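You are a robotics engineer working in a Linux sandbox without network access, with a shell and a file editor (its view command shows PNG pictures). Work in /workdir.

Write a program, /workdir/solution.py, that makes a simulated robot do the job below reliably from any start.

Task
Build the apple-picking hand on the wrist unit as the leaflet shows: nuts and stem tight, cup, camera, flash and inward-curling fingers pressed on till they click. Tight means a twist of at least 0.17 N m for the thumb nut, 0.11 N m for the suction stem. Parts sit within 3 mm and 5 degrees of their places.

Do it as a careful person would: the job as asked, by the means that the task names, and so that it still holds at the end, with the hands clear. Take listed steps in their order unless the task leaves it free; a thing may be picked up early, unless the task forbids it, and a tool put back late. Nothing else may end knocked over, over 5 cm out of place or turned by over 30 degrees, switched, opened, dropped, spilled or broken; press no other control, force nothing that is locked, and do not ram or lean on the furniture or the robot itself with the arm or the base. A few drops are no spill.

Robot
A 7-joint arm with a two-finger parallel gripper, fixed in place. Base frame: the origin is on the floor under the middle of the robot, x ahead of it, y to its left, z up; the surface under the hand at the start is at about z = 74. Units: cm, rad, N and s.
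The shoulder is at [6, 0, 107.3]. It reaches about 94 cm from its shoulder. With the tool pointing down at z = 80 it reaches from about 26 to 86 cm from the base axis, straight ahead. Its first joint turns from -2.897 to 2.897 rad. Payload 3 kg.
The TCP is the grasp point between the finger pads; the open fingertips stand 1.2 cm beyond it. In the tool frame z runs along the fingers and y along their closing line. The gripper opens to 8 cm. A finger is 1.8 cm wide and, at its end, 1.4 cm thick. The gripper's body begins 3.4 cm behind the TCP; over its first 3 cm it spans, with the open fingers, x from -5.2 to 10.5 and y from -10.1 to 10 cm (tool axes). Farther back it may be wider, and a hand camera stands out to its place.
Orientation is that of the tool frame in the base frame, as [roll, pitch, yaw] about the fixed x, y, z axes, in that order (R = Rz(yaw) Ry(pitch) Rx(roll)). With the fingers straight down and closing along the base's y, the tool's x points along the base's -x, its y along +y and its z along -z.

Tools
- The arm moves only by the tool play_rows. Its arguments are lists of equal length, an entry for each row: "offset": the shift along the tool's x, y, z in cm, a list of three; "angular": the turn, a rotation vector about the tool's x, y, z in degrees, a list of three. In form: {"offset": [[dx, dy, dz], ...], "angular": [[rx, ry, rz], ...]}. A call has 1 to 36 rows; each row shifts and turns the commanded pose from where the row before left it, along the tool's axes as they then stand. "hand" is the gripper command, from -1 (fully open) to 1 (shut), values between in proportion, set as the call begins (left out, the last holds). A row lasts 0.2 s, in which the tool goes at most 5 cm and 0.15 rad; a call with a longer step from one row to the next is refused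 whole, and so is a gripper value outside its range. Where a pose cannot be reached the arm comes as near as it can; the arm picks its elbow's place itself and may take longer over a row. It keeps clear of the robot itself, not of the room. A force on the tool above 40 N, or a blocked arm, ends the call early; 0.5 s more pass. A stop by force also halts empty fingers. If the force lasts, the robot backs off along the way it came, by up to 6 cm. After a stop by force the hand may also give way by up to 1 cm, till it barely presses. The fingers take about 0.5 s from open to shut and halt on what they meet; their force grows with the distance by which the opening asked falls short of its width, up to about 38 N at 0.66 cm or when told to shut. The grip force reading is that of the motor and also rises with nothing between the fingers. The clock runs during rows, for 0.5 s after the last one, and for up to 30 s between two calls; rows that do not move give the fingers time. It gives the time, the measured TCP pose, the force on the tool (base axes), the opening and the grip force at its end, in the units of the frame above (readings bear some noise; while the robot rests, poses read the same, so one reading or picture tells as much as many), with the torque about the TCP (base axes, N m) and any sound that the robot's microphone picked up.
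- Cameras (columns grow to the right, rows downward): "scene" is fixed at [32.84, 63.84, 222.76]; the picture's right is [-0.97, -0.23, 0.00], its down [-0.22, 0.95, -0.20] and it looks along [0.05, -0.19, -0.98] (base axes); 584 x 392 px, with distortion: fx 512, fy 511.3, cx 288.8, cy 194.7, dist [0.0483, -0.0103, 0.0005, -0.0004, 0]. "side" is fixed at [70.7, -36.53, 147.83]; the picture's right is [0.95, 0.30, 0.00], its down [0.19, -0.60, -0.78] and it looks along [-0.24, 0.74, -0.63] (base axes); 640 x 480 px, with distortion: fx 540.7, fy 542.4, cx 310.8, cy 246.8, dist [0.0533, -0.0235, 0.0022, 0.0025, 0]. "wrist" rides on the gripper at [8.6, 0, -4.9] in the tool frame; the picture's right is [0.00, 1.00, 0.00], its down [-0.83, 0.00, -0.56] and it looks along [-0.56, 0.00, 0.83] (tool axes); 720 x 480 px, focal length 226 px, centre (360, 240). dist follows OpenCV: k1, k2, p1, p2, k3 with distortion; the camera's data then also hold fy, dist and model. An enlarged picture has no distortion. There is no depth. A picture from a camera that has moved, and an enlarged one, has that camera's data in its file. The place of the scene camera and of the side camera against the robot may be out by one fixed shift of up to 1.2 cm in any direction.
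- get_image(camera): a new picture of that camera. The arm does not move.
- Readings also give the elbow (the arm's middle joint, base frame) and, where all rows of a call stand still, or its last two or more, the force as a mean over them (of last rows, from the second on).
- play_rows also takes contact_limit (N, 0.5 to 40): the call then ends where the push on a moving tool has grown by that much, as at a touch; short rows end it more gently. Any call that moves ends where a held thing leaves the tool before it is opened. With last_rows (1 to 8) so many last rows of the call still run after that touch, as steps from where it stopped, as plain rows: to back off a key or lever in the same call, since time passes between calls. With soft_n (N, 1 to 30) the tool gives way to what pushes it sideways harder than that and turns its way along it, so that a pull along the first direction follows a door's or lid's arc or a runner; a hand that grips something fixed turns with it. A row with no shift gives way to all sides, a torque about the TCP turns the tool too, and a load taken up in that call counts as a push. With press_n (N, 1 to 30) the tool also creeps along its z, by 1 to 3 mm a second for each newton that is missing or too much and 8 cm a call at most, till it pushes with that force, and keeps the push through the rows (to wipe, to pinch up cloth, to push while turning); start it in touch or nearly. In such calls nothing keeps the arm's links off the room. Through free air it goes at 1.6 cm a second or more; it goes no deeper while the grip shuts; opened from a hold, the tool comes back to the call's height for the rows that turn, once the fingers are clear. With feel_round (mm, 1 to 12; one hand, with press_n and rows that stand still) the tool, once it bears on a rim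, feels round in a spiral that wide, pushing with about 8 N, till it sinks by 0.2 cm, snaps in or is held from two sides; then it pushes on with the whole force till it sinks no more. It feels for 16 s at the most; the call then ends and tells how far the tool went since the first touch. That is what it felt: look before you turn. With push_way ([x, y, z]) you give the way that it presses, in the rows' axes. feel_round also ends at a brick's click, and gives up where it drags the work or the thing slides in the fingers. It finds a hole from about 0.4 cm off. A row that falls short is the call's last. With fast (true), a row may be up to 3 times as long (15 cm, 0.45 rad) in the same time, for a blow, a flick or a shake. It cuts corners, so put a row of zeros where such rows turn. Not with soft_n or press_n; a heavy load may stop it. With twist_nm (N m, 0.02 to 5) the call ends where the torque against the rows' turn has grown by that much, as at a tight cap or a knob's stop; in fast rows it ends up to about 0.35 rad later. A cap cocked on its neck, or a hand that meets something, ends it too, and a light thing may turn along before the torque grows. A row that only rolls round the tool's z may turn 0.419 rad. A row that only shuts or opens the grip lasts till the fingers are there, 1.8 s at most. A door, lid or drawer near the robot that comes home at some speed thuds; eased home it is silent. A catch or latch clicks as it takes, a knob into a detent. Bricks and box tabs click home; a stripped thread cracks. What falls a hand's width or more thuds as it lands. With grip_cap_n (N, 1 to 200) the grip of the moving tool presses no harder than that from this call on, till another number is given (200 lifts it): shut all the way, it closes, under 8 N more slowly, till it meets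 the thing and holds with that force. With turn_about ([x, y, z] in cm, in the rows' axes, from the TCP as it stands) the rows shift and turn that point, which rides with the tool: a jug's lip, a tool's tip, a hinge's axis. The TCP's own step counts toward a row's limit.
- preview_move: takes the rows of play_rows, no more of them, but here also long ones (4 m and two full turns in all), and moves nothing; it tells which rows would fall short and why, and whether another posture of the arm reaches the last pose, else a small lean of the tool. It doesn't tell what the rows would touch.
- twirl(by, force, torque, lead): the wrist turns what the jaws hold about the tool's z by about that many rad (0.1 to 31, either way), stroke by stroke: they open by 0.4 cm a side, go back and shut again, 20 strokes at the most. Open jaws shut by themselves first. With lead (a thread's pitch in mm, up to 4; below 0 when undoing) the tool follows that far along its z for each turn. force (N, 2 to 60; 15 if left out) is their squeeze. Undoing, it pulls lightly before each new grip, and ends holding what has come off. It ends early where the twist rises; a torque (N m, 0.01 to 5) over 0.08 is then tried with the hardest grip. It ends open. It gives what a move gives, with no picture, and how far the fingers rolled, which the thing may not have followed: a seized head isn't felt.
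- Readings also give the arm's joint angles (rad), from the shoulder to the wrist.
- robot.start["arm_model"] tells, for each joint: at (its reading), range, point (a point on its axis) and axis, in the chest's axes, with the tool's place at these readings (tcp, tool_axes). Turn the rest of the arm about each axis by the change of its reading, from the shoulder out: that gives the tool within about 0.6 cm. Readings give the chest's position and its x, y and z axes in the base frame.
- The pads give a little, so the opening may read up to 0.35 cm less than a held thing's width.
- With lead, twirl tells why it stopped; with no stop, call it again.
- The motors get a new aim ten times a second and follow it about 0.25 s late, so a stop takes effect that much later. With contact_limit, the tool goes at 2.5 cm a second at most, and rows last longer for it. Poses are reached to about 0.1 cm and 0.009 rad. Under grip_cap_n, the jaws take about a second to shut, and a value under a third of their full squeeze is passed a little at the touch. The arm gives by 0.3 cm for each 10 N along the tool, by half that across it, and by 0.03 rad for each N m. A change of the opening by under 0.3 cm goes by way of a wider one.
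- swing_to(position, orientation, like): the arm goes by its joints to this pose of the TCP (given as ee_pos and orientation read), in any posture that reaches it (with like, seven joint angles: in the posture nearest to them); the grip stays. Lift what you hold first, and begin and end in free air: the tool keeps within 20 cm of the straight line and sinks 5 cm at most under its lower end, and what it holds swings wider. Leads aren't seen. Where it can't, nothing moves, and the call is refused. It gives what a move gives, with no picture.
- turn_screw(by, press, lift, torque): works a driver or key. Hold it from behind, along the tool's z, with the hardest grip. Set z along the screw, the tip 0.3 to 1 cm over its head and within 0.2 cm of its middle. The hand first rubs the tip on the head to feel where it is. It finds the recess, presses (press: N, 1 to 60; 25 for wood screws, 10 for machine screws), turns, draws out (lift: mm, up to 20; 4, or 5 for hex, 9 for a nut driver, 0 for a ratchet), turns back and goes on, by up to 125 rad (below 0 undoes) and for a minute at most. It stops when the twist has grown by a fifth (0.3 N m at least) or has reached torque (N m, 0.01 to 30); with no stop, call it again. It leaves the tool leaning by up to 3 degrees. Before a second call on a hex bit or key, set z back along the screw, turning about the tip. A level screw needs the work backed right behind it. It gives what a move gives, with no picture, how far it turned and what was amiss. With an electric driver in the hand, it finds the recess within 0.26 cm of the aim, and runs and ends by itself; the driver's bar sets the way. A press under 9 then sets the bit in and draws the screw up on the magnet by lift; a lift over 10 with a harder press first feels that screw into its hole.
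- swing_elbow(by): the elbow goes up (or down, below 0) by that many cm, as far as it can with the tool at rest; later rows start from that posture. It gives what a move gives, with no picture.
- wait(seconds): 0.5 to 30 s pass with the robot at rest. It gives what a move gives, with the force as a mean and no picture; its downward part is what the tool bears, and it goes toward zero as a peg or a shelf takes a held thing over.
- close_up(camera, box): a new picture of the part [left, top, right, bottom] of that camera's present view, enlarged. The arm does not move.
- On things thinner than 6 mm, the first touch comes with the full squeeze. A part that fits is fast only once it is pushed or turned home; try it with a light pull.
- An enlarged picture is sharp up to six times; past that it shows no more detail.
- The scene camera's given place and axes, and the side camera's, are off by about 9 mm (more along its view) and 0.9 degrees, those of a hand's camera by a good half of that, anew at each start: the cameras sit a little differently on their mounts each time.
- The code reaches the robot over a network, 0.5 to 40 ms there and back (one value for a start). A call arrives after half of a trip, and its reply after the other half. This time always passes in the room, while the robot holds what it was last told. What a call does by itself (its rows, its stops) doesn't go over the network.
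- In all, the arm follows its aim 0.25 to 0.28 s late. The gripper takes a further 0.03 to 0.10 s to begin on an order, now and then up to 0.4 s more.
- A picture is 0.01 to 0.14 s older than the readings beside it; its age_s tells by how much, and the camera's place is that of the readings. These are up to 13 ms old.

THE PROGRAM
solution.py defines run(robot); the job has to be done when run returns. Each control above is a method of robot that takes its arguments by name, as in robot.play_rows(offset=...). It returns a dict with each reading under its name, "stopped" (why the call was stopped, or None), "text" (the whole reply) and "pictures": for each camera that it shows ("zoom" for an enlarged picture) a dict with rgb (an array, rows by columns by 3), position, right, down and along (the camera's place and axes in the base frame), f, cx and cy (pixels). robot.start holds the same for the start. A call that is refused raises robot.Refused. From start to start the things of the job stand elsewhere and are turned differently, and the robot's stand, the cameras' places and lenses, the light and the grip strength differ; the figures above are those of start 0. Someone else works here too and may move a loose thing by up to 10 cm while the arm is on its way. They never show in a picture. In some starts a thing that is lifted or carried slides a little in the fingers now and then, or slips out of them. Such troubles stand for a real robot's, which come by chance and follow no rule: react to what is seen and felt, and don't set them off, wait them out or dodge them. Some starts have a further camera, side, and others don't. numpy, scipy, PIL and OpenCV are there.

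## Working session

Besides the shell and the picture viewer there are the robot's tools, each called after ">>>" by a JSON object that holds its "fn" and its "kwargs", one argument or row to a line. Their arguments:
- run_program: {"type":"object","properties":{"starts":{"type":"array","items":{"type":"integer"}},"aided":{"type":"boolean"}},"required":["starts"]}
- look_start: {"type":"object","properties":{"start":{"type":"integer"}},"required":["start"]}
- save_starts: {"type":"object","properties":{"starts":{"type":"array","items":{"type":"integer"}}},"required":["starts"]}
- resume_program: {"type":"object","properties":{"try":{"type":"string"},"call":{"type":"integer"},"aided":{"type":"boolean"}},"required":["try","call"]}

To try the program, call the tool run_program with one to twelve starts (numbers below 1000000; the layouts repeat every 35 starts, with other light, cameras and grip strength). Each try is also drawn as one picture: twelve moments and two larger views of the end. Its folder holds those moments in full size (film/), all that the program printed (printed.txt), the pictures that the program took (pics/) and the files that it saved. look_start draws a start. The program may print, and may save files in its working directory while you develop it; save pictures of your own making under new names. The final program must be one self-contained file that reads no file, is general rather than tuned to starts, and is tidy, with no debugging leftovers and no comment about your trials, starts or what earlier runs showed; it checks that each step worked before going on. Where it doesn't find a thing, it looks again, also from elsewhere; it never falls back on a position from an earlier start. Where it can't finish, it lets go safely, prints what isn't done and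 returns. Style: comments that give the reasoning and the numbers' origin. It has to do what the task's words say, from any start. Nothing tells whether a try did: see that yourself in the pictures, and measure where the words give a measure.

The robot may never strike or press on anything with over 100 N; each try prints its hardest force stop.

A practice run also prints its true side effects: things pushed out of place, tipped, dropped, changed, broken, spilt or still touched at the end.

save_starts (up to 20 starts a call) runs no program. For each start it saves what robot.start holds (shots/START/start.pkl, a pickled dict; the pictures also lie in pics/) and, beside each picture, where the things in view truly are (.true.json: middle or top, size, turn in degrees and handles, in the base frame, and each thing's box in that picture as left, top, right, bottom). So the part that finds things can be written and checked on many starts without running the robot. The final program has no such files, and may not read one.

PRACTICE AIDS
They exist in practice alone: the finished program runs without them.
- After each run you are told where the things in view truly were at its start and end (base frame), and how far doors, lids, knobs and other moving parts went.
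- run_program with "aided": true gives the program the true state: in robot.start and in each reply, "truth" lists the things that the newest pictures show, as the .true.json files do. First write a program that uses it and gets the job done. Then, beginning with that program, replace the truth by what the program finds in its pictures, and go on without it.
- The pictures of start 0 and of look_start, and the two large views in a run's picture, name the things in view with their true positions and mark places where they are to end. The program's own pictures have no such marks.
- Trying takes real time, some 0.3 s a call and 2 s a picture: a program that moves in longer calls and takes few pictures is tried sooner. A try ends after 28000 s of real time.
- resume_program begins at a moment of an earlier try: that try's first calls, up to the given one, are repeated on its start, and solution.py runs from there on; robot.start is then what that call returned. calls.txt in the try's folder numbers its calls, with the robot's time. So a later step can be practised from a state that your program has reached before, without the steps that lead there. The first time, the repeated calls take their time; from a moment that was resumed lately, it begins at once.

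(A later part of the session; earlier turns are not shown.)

```bash
cd /workdir && ls runs dev dev/src && grep -E 'CURVE|TWIRL' runs/013_start*/log.txt | cut -c1-900; wc -l dev/src/*.py
```

```text
dev:
ba0.py
base0.py
build.py
dbg.py
exp1.py
exp2.py
fit_parts.py
fit_parts2.py
fit_unit.py
fit_unit2.py
geo.py
lib.py
mont.py
scene2.pkl
scene3.pkl
scene6.pkl
shapefit.py
show.sh
src
t_cal.py
t_plan.py
t_stats.py
t_survey.py
t_unit.py
unit.pkl
unit2.pkl
units.pkl
x_exp.py
x_log.py
x_survey.py

dev/src:
a_geometry.py
b_shapes.py
c_vision.py
d_arm.py
e_scene.py
f_plan.py
g_job.py

runs:
001_start0
003_start0
004_start0
005_start0
006_start0
007_start0
008_start0
009_start0
009_start2
009_start3
009_start6
010_start0
011_start0
012_start0
013_start1
013_start6
runs/013_start1/log.txt:[238 441/607] TWIRL , 0.1, -0.1] | mean force: [-0.16, 0.23, -0.03] | wrist_torque: [0.02, 0.01, 0.0] | grip_width: 3.75 | finger_force: 0.0 | joint angles: [0.463, 0.414, 0.229, 2.166, -0.164, 0.581, 0.435] | elbow: [23.19, 10.76, 132.95] | chest position: [0.0, 0.01, 107.3] | chest axes: [[1.0, 0.0, 0.0], [0.0, 1.0, 0.0], [0.0, 0.0, 1.0]] | fingers rolled: 0.367 | strokes: 2 | stopped: the twist at the wrist rose to the torque asked for
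runs/013_start1/log.txt:[287 486/714] CURVE 5 0.004:0.085 0.020:0.140 0.036:0.017 0.051:0.122 0.069:0.188 0.080:0.180 0.096:0.062 0.111:0.102 0.127:0.145 0.143:0.100 0.157:0.160 0.170:0.185
runs/013_start1/log.txt:[341 641/972] TWIRL -0.4, 0.0] | mean force: [0.2, -0.01, 0.01] | wrist_torque: [0.01, -0.04, -0.02] | grip_width: 3.88 | finger_force: 0.1 | joint angles: [0.634, 0.405, 0.204, 2.173, -0.133, 0.576, -1.815] | elbow: [21.06, 13.34, 133.29] | chest position: [0.0, 0.01, 107.3] | chest axes: [[1.0, 0.0, 0.0], [0.0, 1.0, 0.0], [0.0, 0.0, 1.0]] | fingers rolled: 5.463 | strokes: 5 | stopped: the twist at the wrist rose to the torque asked for
runs/013_start1/log.txt:[398 768/1175] TWIRL 0.8, -0.1, -0.5] | mean force: [0.01, 0.33, -0.03] | wrist_torque: [0.0, 0.0, 0.0] | grip_width: 3.78 | finger_force: 0.2 | joint angles: [0.75, 0.246, 0.017, 2.435, -0.01, 0.461, -0.744] | elbow: [17.23, 10.81, 136.08] | chest position: [0.0, 0.01, 107.3] | chest axes: [[1.0, 0.0, 0.0], [0.0, 1.0, 0.0], [0.0, 0.0, 1.0]] | fingers rolled: 0.192 | strokes: 2 | stopped: the twist at the wrist rose to the torque asked for
runs/013_start1/log.txt:[639 1000/1872] CURVE 7 0.003:0.092 0.020:0.123 0.036:0.120 0.052:0.105 0.062:0.072 0.078:0.173 0.094:0.177 0.108:0.158 0.123:0.158 0.137:0.118 0.153:0.105 0.167:0.190 0.205:0.223 0.246:0.250 0.287:0.270 0.321:0.263 0.363:0.233 0.401:0.268 0.439:0.277 0.484:0.270 0.518:0.285 0.559:0.247 0.601:0.205 0.652:0.085 0.685:0.100 0.729:0.170 0.766:0.138 0.806:0.125 0.848:0.045 0.889:0.040 0.928:0.003 0.973:-0.015 1.015:-0.103 1.047:0.027 1.087:0.138 1.120:0.280 1.158:0.375 1.196:0.305 1.242:0.280 1.286:0.205 1.320:0.253 1.362:0.165 1.403:0.168 1.445:0.170 1.487:0.113 1.526:0.053 1.567:0.117 1.608:-0.003 1.650:-0.010 1.692:-0.007 1.732:-0.038 1.766:0.080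 1.800:0.230 1.839:0.292 1.877:0.310 1.917:0.265 1.957:0.245 1.998:0.230 2.041:0.210 2.085:0.172
runs/013_start1/log.txt:[688 1104/2017] TWIRL 0.6, -0.2] | mean force: [0.21, -0.07, -0.06] | wrist_torque: [-0.02, -0.04, 0.01] | grip_width: 3.76 | finger_force: 0.0 | joint angles: [0.915, 0.318, -0.14, 2.267, 0.087, 0.559, -0.178] | elbow: [17.59, 13.37, 134.8] | chest position: [0.0, 0.01, 107.3] | chest axes: [[1.0, 0.0, 0.0], [0.0, 1.0, 0.0], [0.0, 0.0, 1.0]] | fingers rolled: 0.716 | strokes: 2 | stopped: the twist at the wrist rose to the torque asked for
runs/013_start1/log.txt:[931 1339/2413] CURVE 8 0.004:0.142 0.019:0.138 0.035:0.150 0.051:0.120 0.064:0.118 0.077:0.140 0.093:0.250 0.105:0.318 0.120:0.245 0.140:0.253 0.155:0.255 0.166:0.245 0.210:0.193 0.252:0.090 0.290:0.113 0.328:0.180 0.368:0.180 0.408:0.215 0.447:0.207 0.492:0.235 0.529:0.165 0.574:0.145 0.607:0.195 0.648:0.240 0.693:0.288 0.726:0.247 0.771:0.255 0.808:0.175 0.850:0.163 0.890:0.095 0.933:0.133 0.967:0.177 1.012:0.203 1.047:0.203 1.093:0.180 1.129:0.235 1.169:0.185 1.208:0.152 1.246:0.200 1.288:0.240 1.330:0.285 1.363:0.310 1.408:0.215 1.446:0.203 1.492:0.145 1.532:0.125 1.571:0.155 1.613:0.147 1.644:0.185 1.686:0.188 1.724:0.218 1.768:0.208 1.803:0.215 1.846:0.158 1.888:0.213 1.930:0.242 1.968:0.275 2.008:0.292 2.046:0.230 regrip -1.910:0.185
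runs/013_start6/log.txt:[226 445/711] TWIRL 5, 0.3] | mean force: [-0.09, 0.07, -0.09] | wrist_torque: [-0.01, 0.0, 0.01] | grip_width: 3.71 | finger_force: 0.1 | joint angles: [0.878, 0.408, -0.073, 2.161, 0.052, 0.574, -0.668] | elbow: [19.46, 14.91, 133.23] | chest position: [-0.0, -0.02, 107.31] | chest axes: [[1.0, 0.0, 0.0], [0.0, 1.0, 0.0], [0.0, 0.0, 1.0]] | fingers rolled: 5.952 | strokes: 6 | stopped: the twist at the wrist rose to the torque asked for
runs/013_start6/log.txt:[271 485/821] CURVE 5 0.002:0.105 0.017:0.130 0.031:0.207 0.047:0.085 0.061:0.165 0.077:0.198 0.091:0.115 0.105:0.160 0.120:0.235 0.134:0.238 0.148:0.330
runs/013_start6/log.txt:[325 633/1065] TWIRL  0.7, -0.2] | mean force: [0.02, -0.05, 0.02] | wrist_torque: [-0.05, 0.0, 0.02] | grip_width: 3.74 | finger_force: 0.1 | joint angles: [0.867, 0.55, 0.028, 1.915, -0.019, 0.674, -0.585] | elbow: [21.0, 18.1, 129.75] | chest position: [-0.0, -0.02, 107.31] | chest axes: [[1.0, 0.0, 0.0], [0.0, 1.0, 0.0], [0.0, 0.0, 1.0]] | fingers rolled: 3.543 | strokes: 5 | stopped: the twist at the wrist rose to the torque asked for
runs/013_start6/log.txt:[378 752/1265] TWIRL , 0.3, -0.1] | mean force: [-0.16, 0.0, 0.17] | wrist_torque: [0.0, 0.03, 0.0] | grip_width: 3.8 | finger_force: 0.0 | joint angles: [1.059, 0.382, -0.105, 2.208, 0.073, 0.557, -0.124] | elbow: [16.15, 16.49, 133.59] | chest position: [-0.0, -0.02, 107.31] | chest axes: [[1.0, 0.0, 0.0], [0.0, 1.0, 0.0], [0.0, 0.0, 1.0]] | fingers rolled: 0.175 | strokes: 2 | stopped: the twist at the wrist rose to the torque asked for
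runs/013_start6/log.txt:[621 980/1933] CURVE 7 0.010:0.135 0.025:0.143 0.040:0.085 0.054:0.160 0.070:0.153 0.082:0.140 0.098:0.110 0.110:0.130 0.126:0.215 0.140:0.155 0.152:0.240 0.167:0.170 0.206:0.173 0.248:0.210 0.286:0.255 0.325:0.207 0.365:0.275 0.407:0.275 0.449:0.168 0.492:0.205 0.531:0.200 0.569:0.193 0.609:0.110 0.653:0.112 0.691:0.023 0.731:0.107 0.773:0.015 0.814:-0.040 0.855:-0.055 0.900:-0.095 0.936:0.080 0.967:0.200 1.005:0.273 1.046:0.265 1.084:0.223 1.126:0.190 1.168:0.158 1.210:0.195 1.251:0.110 1.289:0.087 1.333:0.133 1.375:0.033 1.412:0.035 1.455:-0.003 1.496:-0.055 1.536:-0.075 1.576:-0.095 1.611:0.065 1.647:0.225 1.683:0.285 1.728:0.238 1.766:0.253 1.808:0.203 1.850:0.170 1.894:0.155 1.927:0.158 1.971:0.098 2.009:0.075 regrip -1.951:0.147 -1.914:0.190
runs/013_start6/log.txt:[663 1070/2054] TWIRL 3, -0.3] | mean force: [-0.2, -0.05, 0.11] | wrist_torque: [0.01, -0.04, -0.02] | grip_width: 3.75 | finger_force: 0.1 | joint angles: [1.155, 0.431, -0.272, 2.096, 0.19, 0.641, 0.571] | elbow: [16.27, 18.21, 132.61] | chest position: [-0.0, -0.02, 107.31] | chest axes: [[1.0, 0.0, 0.0], [0.0, 1.0, 0.0], [0.0, 0.0, 1.0]] | fingers rolled: 0.367 | strokes: 2 | stopped: the twist at the wrist rose to the torque asked for
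runs/013_start6/log.txt:[906 1298/2436] CURVE 8 0.007:0.175 0.026:0.147 0.040:0.152 0.052:0.168 0.068:0.170 0.081:0.163 0.102:0.177 0.114:0.190 0.126:0.198 0.144:0.220 0.157:0.172 0.172:0.165 0.211:0.190 0.251:0.140 0.299:0.128 0.330:0.177 0.379:0.212 0.412:0.250 0.449:0.268 0.492:0.232 0.531:0.163 0.574:0.163 0.613:0.085 0.656:0.158 0.695:0.163 0.731:0.198 0.773:0.222 0.815:0.140 0.852:0.217 0.894:0.140 0.932:0.143 0.970:0.158 1.010:0.235 1.052:0.247 1.090:0.243 1.130:0.213 1.173:0.158 1.215:0.133 1.253:0.080 regrip -2.714:0.253 -2.672:0.225 -2.630:0.210 -2.588:0.182 -2.547:0.105 -2.508:0.095 -2.464:0.120 -2.424:0.168 -2.389:0.190 -2.349:0.180 -2.309:0.180 -2.263:0.120 -2.227:0.135 -2.188:0.173 -2.148:0.203 -2.110:0.235 -2.066:0.240 -2.030:0.232 -1.986:0.195 -1.944:0.117 -1.906:0.105
  220 dev/src/a_geometry.py
  196 dev/src/b_shapes.py
  286 dev/src/c_vision.py
  219 dev/src/d_arm.py
  165 dev/src/e_scene.py
  373 dev/src/f_plan.py
  440 dev/src/g_job.py
 1899 total
```

```bash
cd /workdir && cat dev/src/g_job.py
```

```text
# ---------------------------------------------------------------- the job

TABLE_GUESS = 74.0      # from the robot's description; the survey measures the true height
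TOUCH = 5               # N; the least push that stands clear of the force sensor's noise while moving
PITCH = 0.1             # of the threads: a nut sinks 0.6 cm in about 35 rad


class Job:
    """Surveys the table and builds the parts in, one after the other."""

    def __init__(self, robot):
        self.arm = Arm(robot)
        self.scene = self.planner = None
        self.held = self.in_hand = None         # the thing in the jaws, and its pose in the tool frame
        self.first_sight = None                 # how it looked there at first: likeness and seeming pose
        self.built = []                         # (seat, thing) for each step that is done

    # -- getting about

    def must(self, ran, doing):
        if not ran:
            raise Trouble(f'stopped while {doing}: {self.arm.stopped}')

    def travel(self, goal, opening=None):
        """Takes the hand up, over everything, and to the goal or as near above it as is safe."""
        arm = self.arm
        path = arm.swing(arm.aim, goal)
        heights = self.planner.safe_heights(path, max(arm.width, opening or 0), self.held, self.in_hand)
        heights[[0, -1]] = np.maximum(heights[[0, -1]], (arm.aim[2, 3], goal[2, 3]))
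        heights = np.minimum(np.maximum.accumulate(heights), np.maximum.accumulate(heights[::-1])[::-1])
        path = [shifted(T, (height - T[2, 3]) * Z) for T, height in zip(path, heights)]
        if heights[0] > arm.aim[2, 3] + 0.3:
            self.must(arm.move(shifted(arm.aim, (heights[0] - arm.aim[2, 3]) * Z), step=2.5), 'rising')
        rows = arm.paced(path[1:])
        self.must(arm.play(rows + rows[-1:], opening), 'travelling')

    def feel_along(self, poses, doing):
        """Goes through those poses slowly, and stops at any touch."""
        for T in poses:
            self.must(self.arm.move(T, contact_limit=TOUCH), doing)

    def look_from(self, point, bearing, out=11, up=36, pitch=20 * DEG):
        """Takes the camera that far out from a point toward a bearing, and that far above it."""
        T = pointing_down((0, 0, 0), bearing, pitch)
        eye = point + out * heading(bearing) + up * Z
        self.travel(self.arm.eased(shifted(T, eye - (T @ CAMERA_ON_TOOL)[:3, 3])), 8.0)

    # -- finding things

    def find_the_unit(self):
        """It shows in the first picture as a rule; else the hand looks all round."""
        arm = self.arm
        view = arm.view(arm.robot.start['pictures']['wrist'], np.r_[arm.at[:2, 3], TABLE_GUESS])
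        for bearing in np.radians((0, 50, 100, -50, -100, 0)):
            found = find_unit(view, arm.shoulder, TABLE_GUESS)
            if found:
                self.scene = Scene(found)
                self.planner = Planner(self.scene, arm)
                return
            below = np.r_[arm.shoulder[:2], TABLE_GUESS] + 58 * heading(bearing)
            arm.play(arm.paced(arm.swing(arm.aim, pointing_down(below + 40 * Z, bearing + np.pi, 15 * DEG))))
            view = arm.look(below + lathe((60, 0)))
        raise Trouble('the wrist unit is nowhere to be seen')

    def tour(self):
        """Pictures of the whole table from its front and its back, and of the unit from each station.

        The low stations hold the tool at another angle, which tells the table's height
        from the camera's place on the hand.
        """
        scene, arm = self.scene, self.arm
        tiles, close, wide = [], [], []
        for side in (-1, 1):
            bearing = bearing_of(scene.unit.pose[:3, 1] * side)
            for x, low in ((28, False), (-6, False), (-40, False), (0, True))[::-side]:
                x += 12 * (side > 0 and not low)
                self.look_from(scene.at(x, 0), bearing, **dict(out=14, up=22, pitch=-20 * DEG) if low else {})
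                reach = 20 if low else 29
                tiles.append(arm.look(apply(scene.unit.pose, box(x - reach, x + reach, -22, 22, 0, 0))))
                close.append(arm.look(scene.unit.corners, 0.5))
                if abs(x) < 10 and not low:
                    wide.append(arm.look(apply(scene.unit.pose, box(-40, 40, -22, 30, 0, 15))))
        return ([view for view in views if view] for views in (tiles, close, wide))

    def survey(self):
        scene = self.scene
        tiles, close, wide = self.tour()
        fit(scene.unit, close, (), LEVEL, (1.2, 0.8, 0.5), calibrate=True)
        fit(scene.unit, close, (), RAISED, (0.5, 0.3, 0.2, 0.12, 0.08, 0.08), calibrate=True)
        if likeness(scene.unit, close)[0] < GONE:
            raise Trouble('the wrist unit could not be measured')
        scene.trace_table(tiles + wide)
        scene.find_leaflet(tiles + wide)
        for least in (SURE, LIKELY):
            scene.discover(tiles, scene.unit.place, 62, least)

    def seek(self, kind, near=None):
        """Looks for one more thing of that kind: round a place from three sides, then everywhere."""
        scene, arm, known = self.scene, self.arm, len(self.scene.of_kind(kind))

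        def found(views, middle, radius, levels):
            return any(scene.discover(views, middle, radius, least) is None or len(scene.of_kind(kind)) > known
                       for least in levels)

        views = []
        for turn in (np.pi, np.pi / 2, -np.pi / 2) if near is not None else ():
            near = np.r_[near[:2], scene.table]
            self.look_from(near, bearing_of(near - arm.shoulder) + turn, out=10, up=28)
            views.append(arm.look(near + lathe((17, 0), (12, TALLEST))))
            if found(views, near, 17, (SURE, LIKELY)[:1 + (len(views) == 3)]):
                return True
        tiles, _, _ = self.tour()
        self.forget_moved(tiles)
        return found(tiles, scene.unit.place, 62, (SURE, LIKELY, GONE + 0.05))

    def refit(self, thing, views):
        """Corrects a loose thing's pose by new pictures.  Tells whether it may still be where it was."""
        ways = LEVEL if thing.kind.fold or not thing.upright else SLIDE
        score, sights, T = best_fit(thing.kind, [thing.pose], views, self.scene.besides(thing), ways)
        if sights > 0.3 and score > GONE:
            thing.pose = T
        return sights <= 0.3 or score > GONE

    def forget_moved(self, views, near=None):
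        """Drops the loose things that the pictures don't bear out from the scene, and returns them."""
        moved = []
        for thing in self.scene.things:
            if thing.loose and (near is None or norm((thing.place - near)[:2]) < 20):
                score, sights = likeness(thing, views, self.scene.besides(thing))
                if sights > 0.5 and score < LIKELY and not self.refit(thing, views):
                    moved.append(thing)
        self.scene.things = self.scene.besides(*moved)
        return moved

    def lost(self, things, where=None):
        """Finds things again that are not where they were; what was planned with them is void."""
        self.scene.things = self.scene.besides(*things)
        for thing in things:
            if thing.kind in self.scene.missing():
                self.seek(thing.kind, thing.place if where is None else where)
        raise Trouble(' and '.join(f'a {thing.kind.name}' for thing in things) + ' had to be found again')

    # -- taking

    def approach(self, plan):
        """Brings the open hand before the part, looking twice on the way.  Returns the grasp's pose."""
        arm, thing, end = self.arm, plan.thing, plan.pick
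        planned = thing.pose
        self.travel(shifted(end.pose, end.way_open[-1]), end.opening)
        moved = self.forget_moved([arm.look(thing.place + lathe((16, 0), (10, TALLEST)))], thing.place)
        if moved:
            self.lost(moved)
        self.feel_along([shifted(end.pose, end.way_open[-1])], 'coming down')
        if not self.refit(thing, [arm.look(thing.corners, 1.0)]):
            self.lost([thing])
        T = thing.pose @ inv(planned) @ end.pose
        shift, turn = apart(T, end.pose)
        if shift > 0.4 or turn > 5 * DEG:
            raise Trouble(f'the {thing.kind.name} has shifted')
        return T

    def grip(self, plan, T):
        """Goes in to T along the planned way and shuts the jaws on the part."""
        arm, end = self.arm, plan.pick
        try:
            self.must(arm.home_in(T, contact_limit=TOUCH), 'reaching in')
            arm.rest(4, opening=0.0, grip_cap_n=200)
            # The pads give by up to 0.35 cm; a part that is gripped askew reads wider.
            if not plan.grasp.width - 0.5 < arm.width < end.opening - 0.3:
                raise Trouble(f'the jaws did not close on the {plan.thing.kind.name}')
        except Trouble:
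            self.planner.shunned.append(T)
            arm.rest(4, opening=end.opening)
            arm.move(shifted(T, end.way_open[-1]))
            raise

    def take(self, plan):
        """Picks the part up, after a look at how the jaws have centred it and turned it into line."""
        arm, thing = self.arm, plan.thing
        self.grip(plan, self.approach(plan))
        views, others = [arm.look(thing.corners, 1.5)], self.scene.besides(thing)
        in_line = arm.at @ inv(plan.grasp.pose)
        starts = [thing.pose, shifted(in_line, (thing.pose - in_line)[2, 3] * Z)]
        ways = FREE if not thing.upright else LEVEL if thing.kind.fold else SLIDE
        score, sights, T = best_fit(thing.kind, starts[::1 if arm.width > plan.grasp.width else -1],
                                    views, others, ways, SURE + 0.1)
        thing.pose = T if sights > 0.3 and score > GONE else starts[1]
        self.held, self.in_hand = thing, inv(arm.at) @ thing.pose
        score, _, T = best_fit(thing.kind, [thing.pose], views, others, self.slides())
        self.first_sight = min(score, 0.8), inv(arm.at) @ T @ inv(self.in_hand)
        start = arm.aim
        self.feel_along([shifted(start, offset) for offset in plan.pick.way_laden], 'lifting')

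    # -- carrying

    def slides(self):
        """The ways in which the held part can move between the pads."""
        x, y, z = self.arm.at[:3, :3].T
        lever = self.held.middle - self.arm.at[:3, 3]
        ways = [np.r_[x, 0, 0, 0], np.r_[z, 0, 0, 0], np.r_[np.cross(y, lever), y]]
        return np.array(ways + [np.r_[0, 0, 0, self.held.pose[:3, 2]]] * (self.held.kind is COVER))

    def check_hold(self):
        """Sees whether the part has slid in the fingers, and if so how it sits now.

        One picture misjudges distance and tilt a little.  So the pose is kept while the part
        shows in the same spot, and else corrected by the error that the first picture showed.
        """
        arm, thing = self.arm, self.held
        thing.pose = arm.at @ self.in_hand
        views, others = [arm.look(thing.corners, 1.5)], self.scene.besides(thing)
        first_score, error = self.first_sight
        score, _, T = best_fit(thing.kind, [thing.pose], views, others, np.c_[arm.at[:3, :2].T, np.zeros((2, 3))])
        if score > first_score - 0.12 and apart(T, thing.pose)[0] < 0.1:
            return
        starts = [arm.at @ pose((x, 0, z), rot(pitch * Y)) @ error @ self.in_hand
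                  for pitch, x, z in itertools.product((0, 0.2, -0.2, 0.5, -0.5), (0, 0.7, -0.7), (0, 0.7, -0.7))]
        score, _, T = best_fit(thing.kind, starts, views, others, self.slides(), first_score - 0.08)
        if score < GONE:
            raise Trouble(f'the {thing.kind.name} is not seen in the fingers')
        self.in_hand = inv(error) @ inv(arm.at) @ T
        thing.pose = arm.at @ self.in_hand

    def carry(self, plan):
        """Brings the part over where it is to go.  Returns the plan, made anew if the part has slid."""
        arm, thing = self.arm, plan.thing
        for _ in range(4):
            goal, seat = plan.put.part, plan.seat
            above = shifted(goal, (self.scene.table + seat.guide - goal[2, 3] + 1.5 if seat else 2.0) * Z)
            self.travel(above @ inv(self.in_hand))
            if not arm.move(above @ inv(self.in_hand), contact_limit=TOUCH):
                self.must(arm.move(shifted(arm.aim, 1.5 * Z)), 'carrying')
            self.check_hold()
            shift, turn = apart(goal @ inv(self.in_hand), plan.put.pose)
            if shift < 0.3 and turn < 4 * DEG:
                return plan
            held = Grasp(inv(self.in_hand), plan.grasp.width)
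            plan = (seat and self.planner.transfer(thing, goal @ thing.kind.twins(), seat, 32 * DEG, held=held)
                    or self.planner.parking(thing, [-Z] + thing.sides(), held=held))
            if not plan:
                break
        raise Trouble(f'the {thing.kind.name} sits badly in the fingers')

    def height_over(self, goal):
        return (self.arm.at @ self.in_hand)[2, 3] - goal[2, 3]

    def unload(self):
        """Aims the tool at where it is, so that it pushes on nothing."""
        arm = self.arm
        arm.move(pose(arm.at[:3, 3], arm.aim[:3, :3]))

    def let_go(self, end):
        arm, thing = self.arm, self.held
        self.unload()
        thing.pose = arm.at @ self.in_hand
        arm.rest(4, opening=end.opening)
        self.held, start = None, arm.aim
        self.feel_along([shifted(start, offset) for offset in end.way_open], 'drawing back')

    def park(self, plan):
        """Sets the part down on the table and sees that it stays as it was put."""
        arm, thing, goal = self.arm, plan.thing, plan.put.part
        if arm.home_in(shifted(goal, 0.6 * Z) @ inv(self.in_hand), contact_limit=TOUCH):
            arm.move(shifted(arm.aim, -0.9 * Z), step=0.1, contact_limit=2.5)
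        self.let_go(plan.put)
        thing.pose = goal
        if not self.refit(thing, [arm.look(thing.corners, 1.0)]):
            self.lost([thing])

    def abandon(self):
        """Gets rid of whatever is in the jaws, gently and on a free spot, and finds it again."""
        arm, thing, scene = self.arm, self.held, self.scene
        where = arm.at[:3, 3]
        if arm.width > 0.4:
            where = self.planner.free_spots(thing)[0]
            self.travel(pose(where, arm.aim[:3, :3]))
            arm.move(pose(where + Z, arm.aim[:3, :3]), step=0.3, contact_limit=3)
            self.unload()
            arm.rest(4, opening=min(arm.width + 2, 8.0))
        self.held = None
        scene.things.remove(thing)
        self.seek(thing.kind, where)

    # -- building in

    def lower(self, seat, goal):
        """Leads the part down its guide; tells whether it got to where it rests, or is pressed from."""
        arm, foot = self.arm, self.in_hand[:3, 3]
        above = shifted(goal, (self.scene.table + seat.guide + 0.3 - goal[2, 3]) * Z) @ inv(self.in_hand)
        if not arm.home_in(above, foot, contact_limit=TOUCH):
            return False
        beyond = 0.3 if seat.click or seat.torque else 0.0 if seat.early else 0.15
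        enough = 0.5 if seat.click else 0.25    # whatever could catch a part lies higher than that
        for limit in (4, 8, 14, None, 8):
            if limit:
                arm.move(shifted(arm.aim, -(self.height_over(goal) + beyond) * Z), step=0.15, contact_limit=limit)
            else:                               # it bears on the guide's rim
                arm.rest(10, press_n=8, feel_round=3, push_way=(-Z @ arm.at[:3, :3]).tolist())
            if self.height_over(goal) < enough:
                return True
            self.unload()                       # this also gives way to a chamfer's sideways push
        return False

    def press(self):
        """Presses ever harder till the part clicks; one that wasn't heard to is tried with a light pull."""
        arm = self.arm
        for force in (10, 20, 30):
            arm.rest(5, press_n=force, push_way=(-Z @ arm.at[:3, :3]).tolist())
            if any('snap' in sound for sound in arm.heard):
                return True
        self.unload()
        return not arm.move(shifted(arm.aim, 0.3 * Z), step=0.05, contact_limit=2.5)

    def measure(self, thing, target):
        """How far above its place a part sits, by new pictures; None if it isn't seen on its guide."""
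        arm = self.arm
        for turn in (0, 2, -2):
            if turn:
                self.travel(arm.eased(arm.aim @ pose(yaw=turn)))
            view = arm.look(apply(target, thing.kind.shape.corners), 1.5)
            score, sights, T = best_fit(thing.kind, [shifted(target, z * Z) for z in (0, 0.6, 1.2)], [view],
                                        self.scene.besides(thing), RAISED, SURE + 0.15)
            # The distance holds to 0.3 cm only, but the guide keeps the part within 0.05 cm of its axis.
            off, ray = (T - target)[:3, 3], unit(apply(T, thing.kind.shape.middle) - view.eye)
            along = -(off[:2] @ ray[:2]) / (ray[:2] @ ray[:2] + (0.05 / 0.3) ** 2)
            height = off[2] + along * ray[2]
            if sights > 0.3 and score > GONE and norm((off + along * ray)[:2]) < 0.3 and height > -0.3:
                thing.pose = shifted(T, (along if height > 0.25 else -off[2] / ray[2]) * ray)
                return height
        return None

    def turn_down(self, seat, thing, target):
        """Runs a screwed part down its thread with a light grip, in strokes as long as the wrist allows."""
        arm, opening = self.arm, thing.kind.holds[0][2] + 0.8
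        first, last = arm.roll_range + (0.15, -0.15)
        T = arm.rolled(np.r_[target[:2, 3], thing.pose[2, 3] + seat.grip], -Z, first + 0.2)
        self.travel(T, opening)
        self.must(arm.home_in(T, contact_limit=TOUCH), 'coming down')
        for _ in range(10):
            arm.rest(5, opening=0.0, grip_cap_n=8)
            if not arm.roll(last - arm.last_joint, PITCH, twist_nm=0.06) and 'torque' in arm.stopped:
                break
            arm.roll(first - arm.last_joint, wait=2, opening=opening)
        arm.rest(3, opening=opening, grip_cap_n=200)
        arm.twirl(by=6, force=15, torque=seat.torque, lead=10 * PITCH)
        tight = 'torque' in (arm.stopped or '')
        self.feel_along([shifted(arm.aim, 4 * Z)], 'drawing back')
        return tight

    def build_in(self, plan):
        """Puts the held part on its guide, makes it fast, and sees that it sits in its place."""
        arm, thing, seat = self.arm, plan.thing, plan.seat
        goal = plan.put.part
        target = shifted(goal, -seat.early * Z)
        arm.heard.clear()
        if not (self.lower(seat, goal) and (not seat.click or self.press())):
            self.unload()
            arm.move(shifted(arm.aim, (self.scene.table + seat.guide + 1.5 - (arm.at @ self.in_hand)[2, 3]) * Z),
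                     step=0.3)
            return False
        self.let_go(plan.put)
        height, tight = self.measure(thing, target), not seat.torque
        for _ in range(3):
            if seat.torque and height is not None and not (tight and height < 0.25):
                tight = self.turn_down(seat, thing, target)
                height = self.measure(thing, target)
        if height is None:
            self.lost([thing], target[:3, 3])
        if height > 0.25 or not tight:
            raise Trouble(f'the {thing.kind.name} is not home')
        thing.loose = False
        self.built.append((seat, thing))
        return True

    def target_of(self, seat):
        """A finger follows its knuckle, which has some play in its channel."""
        target = self.scene.unit.pose @ seat.pose
        if seat.kind is FINGER:
            knuckle = min(self.scene.of_kind(KNUCKLE), key=lambda thing: norm(thing.place - target[:3, 3]))
            target = pose(np.r_[apply(knuckle.pose, 0.8 * X)[:2], target[2, 3]], target[:3, :3])
        return target

    def next_plan(self, seat):
        """The next transfer for a step.  Standing parts go first, and of them those nearest the unit."""
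        scene = self.scene
        if not any(thing.loose for thing in scene.of_kind(seat.kind)):
            self.seek(seat.kind)
        loose = [thing for thing in scene.of_kind(seat.kind) if thing.loose]
        for thing in sorted(loose, key=lambda thing: norm(thing.place - scene.unit.place)):
            plan = self.planner.next_transfer(thing, seat, self.target_of(seat))
            if plan:
                return plan
        raise Trouble(f'no {seat.kind.name} can be reached' if loose else f'no {seat.kind.name} was found')

    def attempt(self, seat):
        """Makes one transfer toward a step; tells whether the step is done."""
        plan = self.next_plan(seat)
        self.take(plan)
        for _ in range(3):
            plan = self.carry(plan)
            if not plan.seat:
                self.park(plan)
                return False
            if self.build_in(plan):
                return True
        raise Trouble(f'the {seat.kind.name} would not go on')

    def step(self, seat):
        for _ in range(10):
            try:
                if self.held:
                    self.abandon()
                if self.attempt(seat):
                    return True
            except Trouble as trouble:
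                print(f'{seat.kind.name}: {trouble}')
        return False

    def finish(self):
        """Leaves the jaws empty and the hand high over the table's front."""
        if self.held:
            self.abandon()
        self.look_from(self.scene.at(0, -10), bearing_of(-self.scene.unit.pose[:3, 1]))


def run(robot):
    job, steps = Job(robot), seats()
    try:
        job.find_the_unit()
        job.survey()
        for seat in steps:
            if not job.step(seat):
                break
        job.finish()
    except Trouble as trouble:
        print(trouble)
    left = [seat.kind.name for seat in steps[len(job.built):]]
    print('Not done: ' + ', '.join(left) if left else 'The hand is built.')
```

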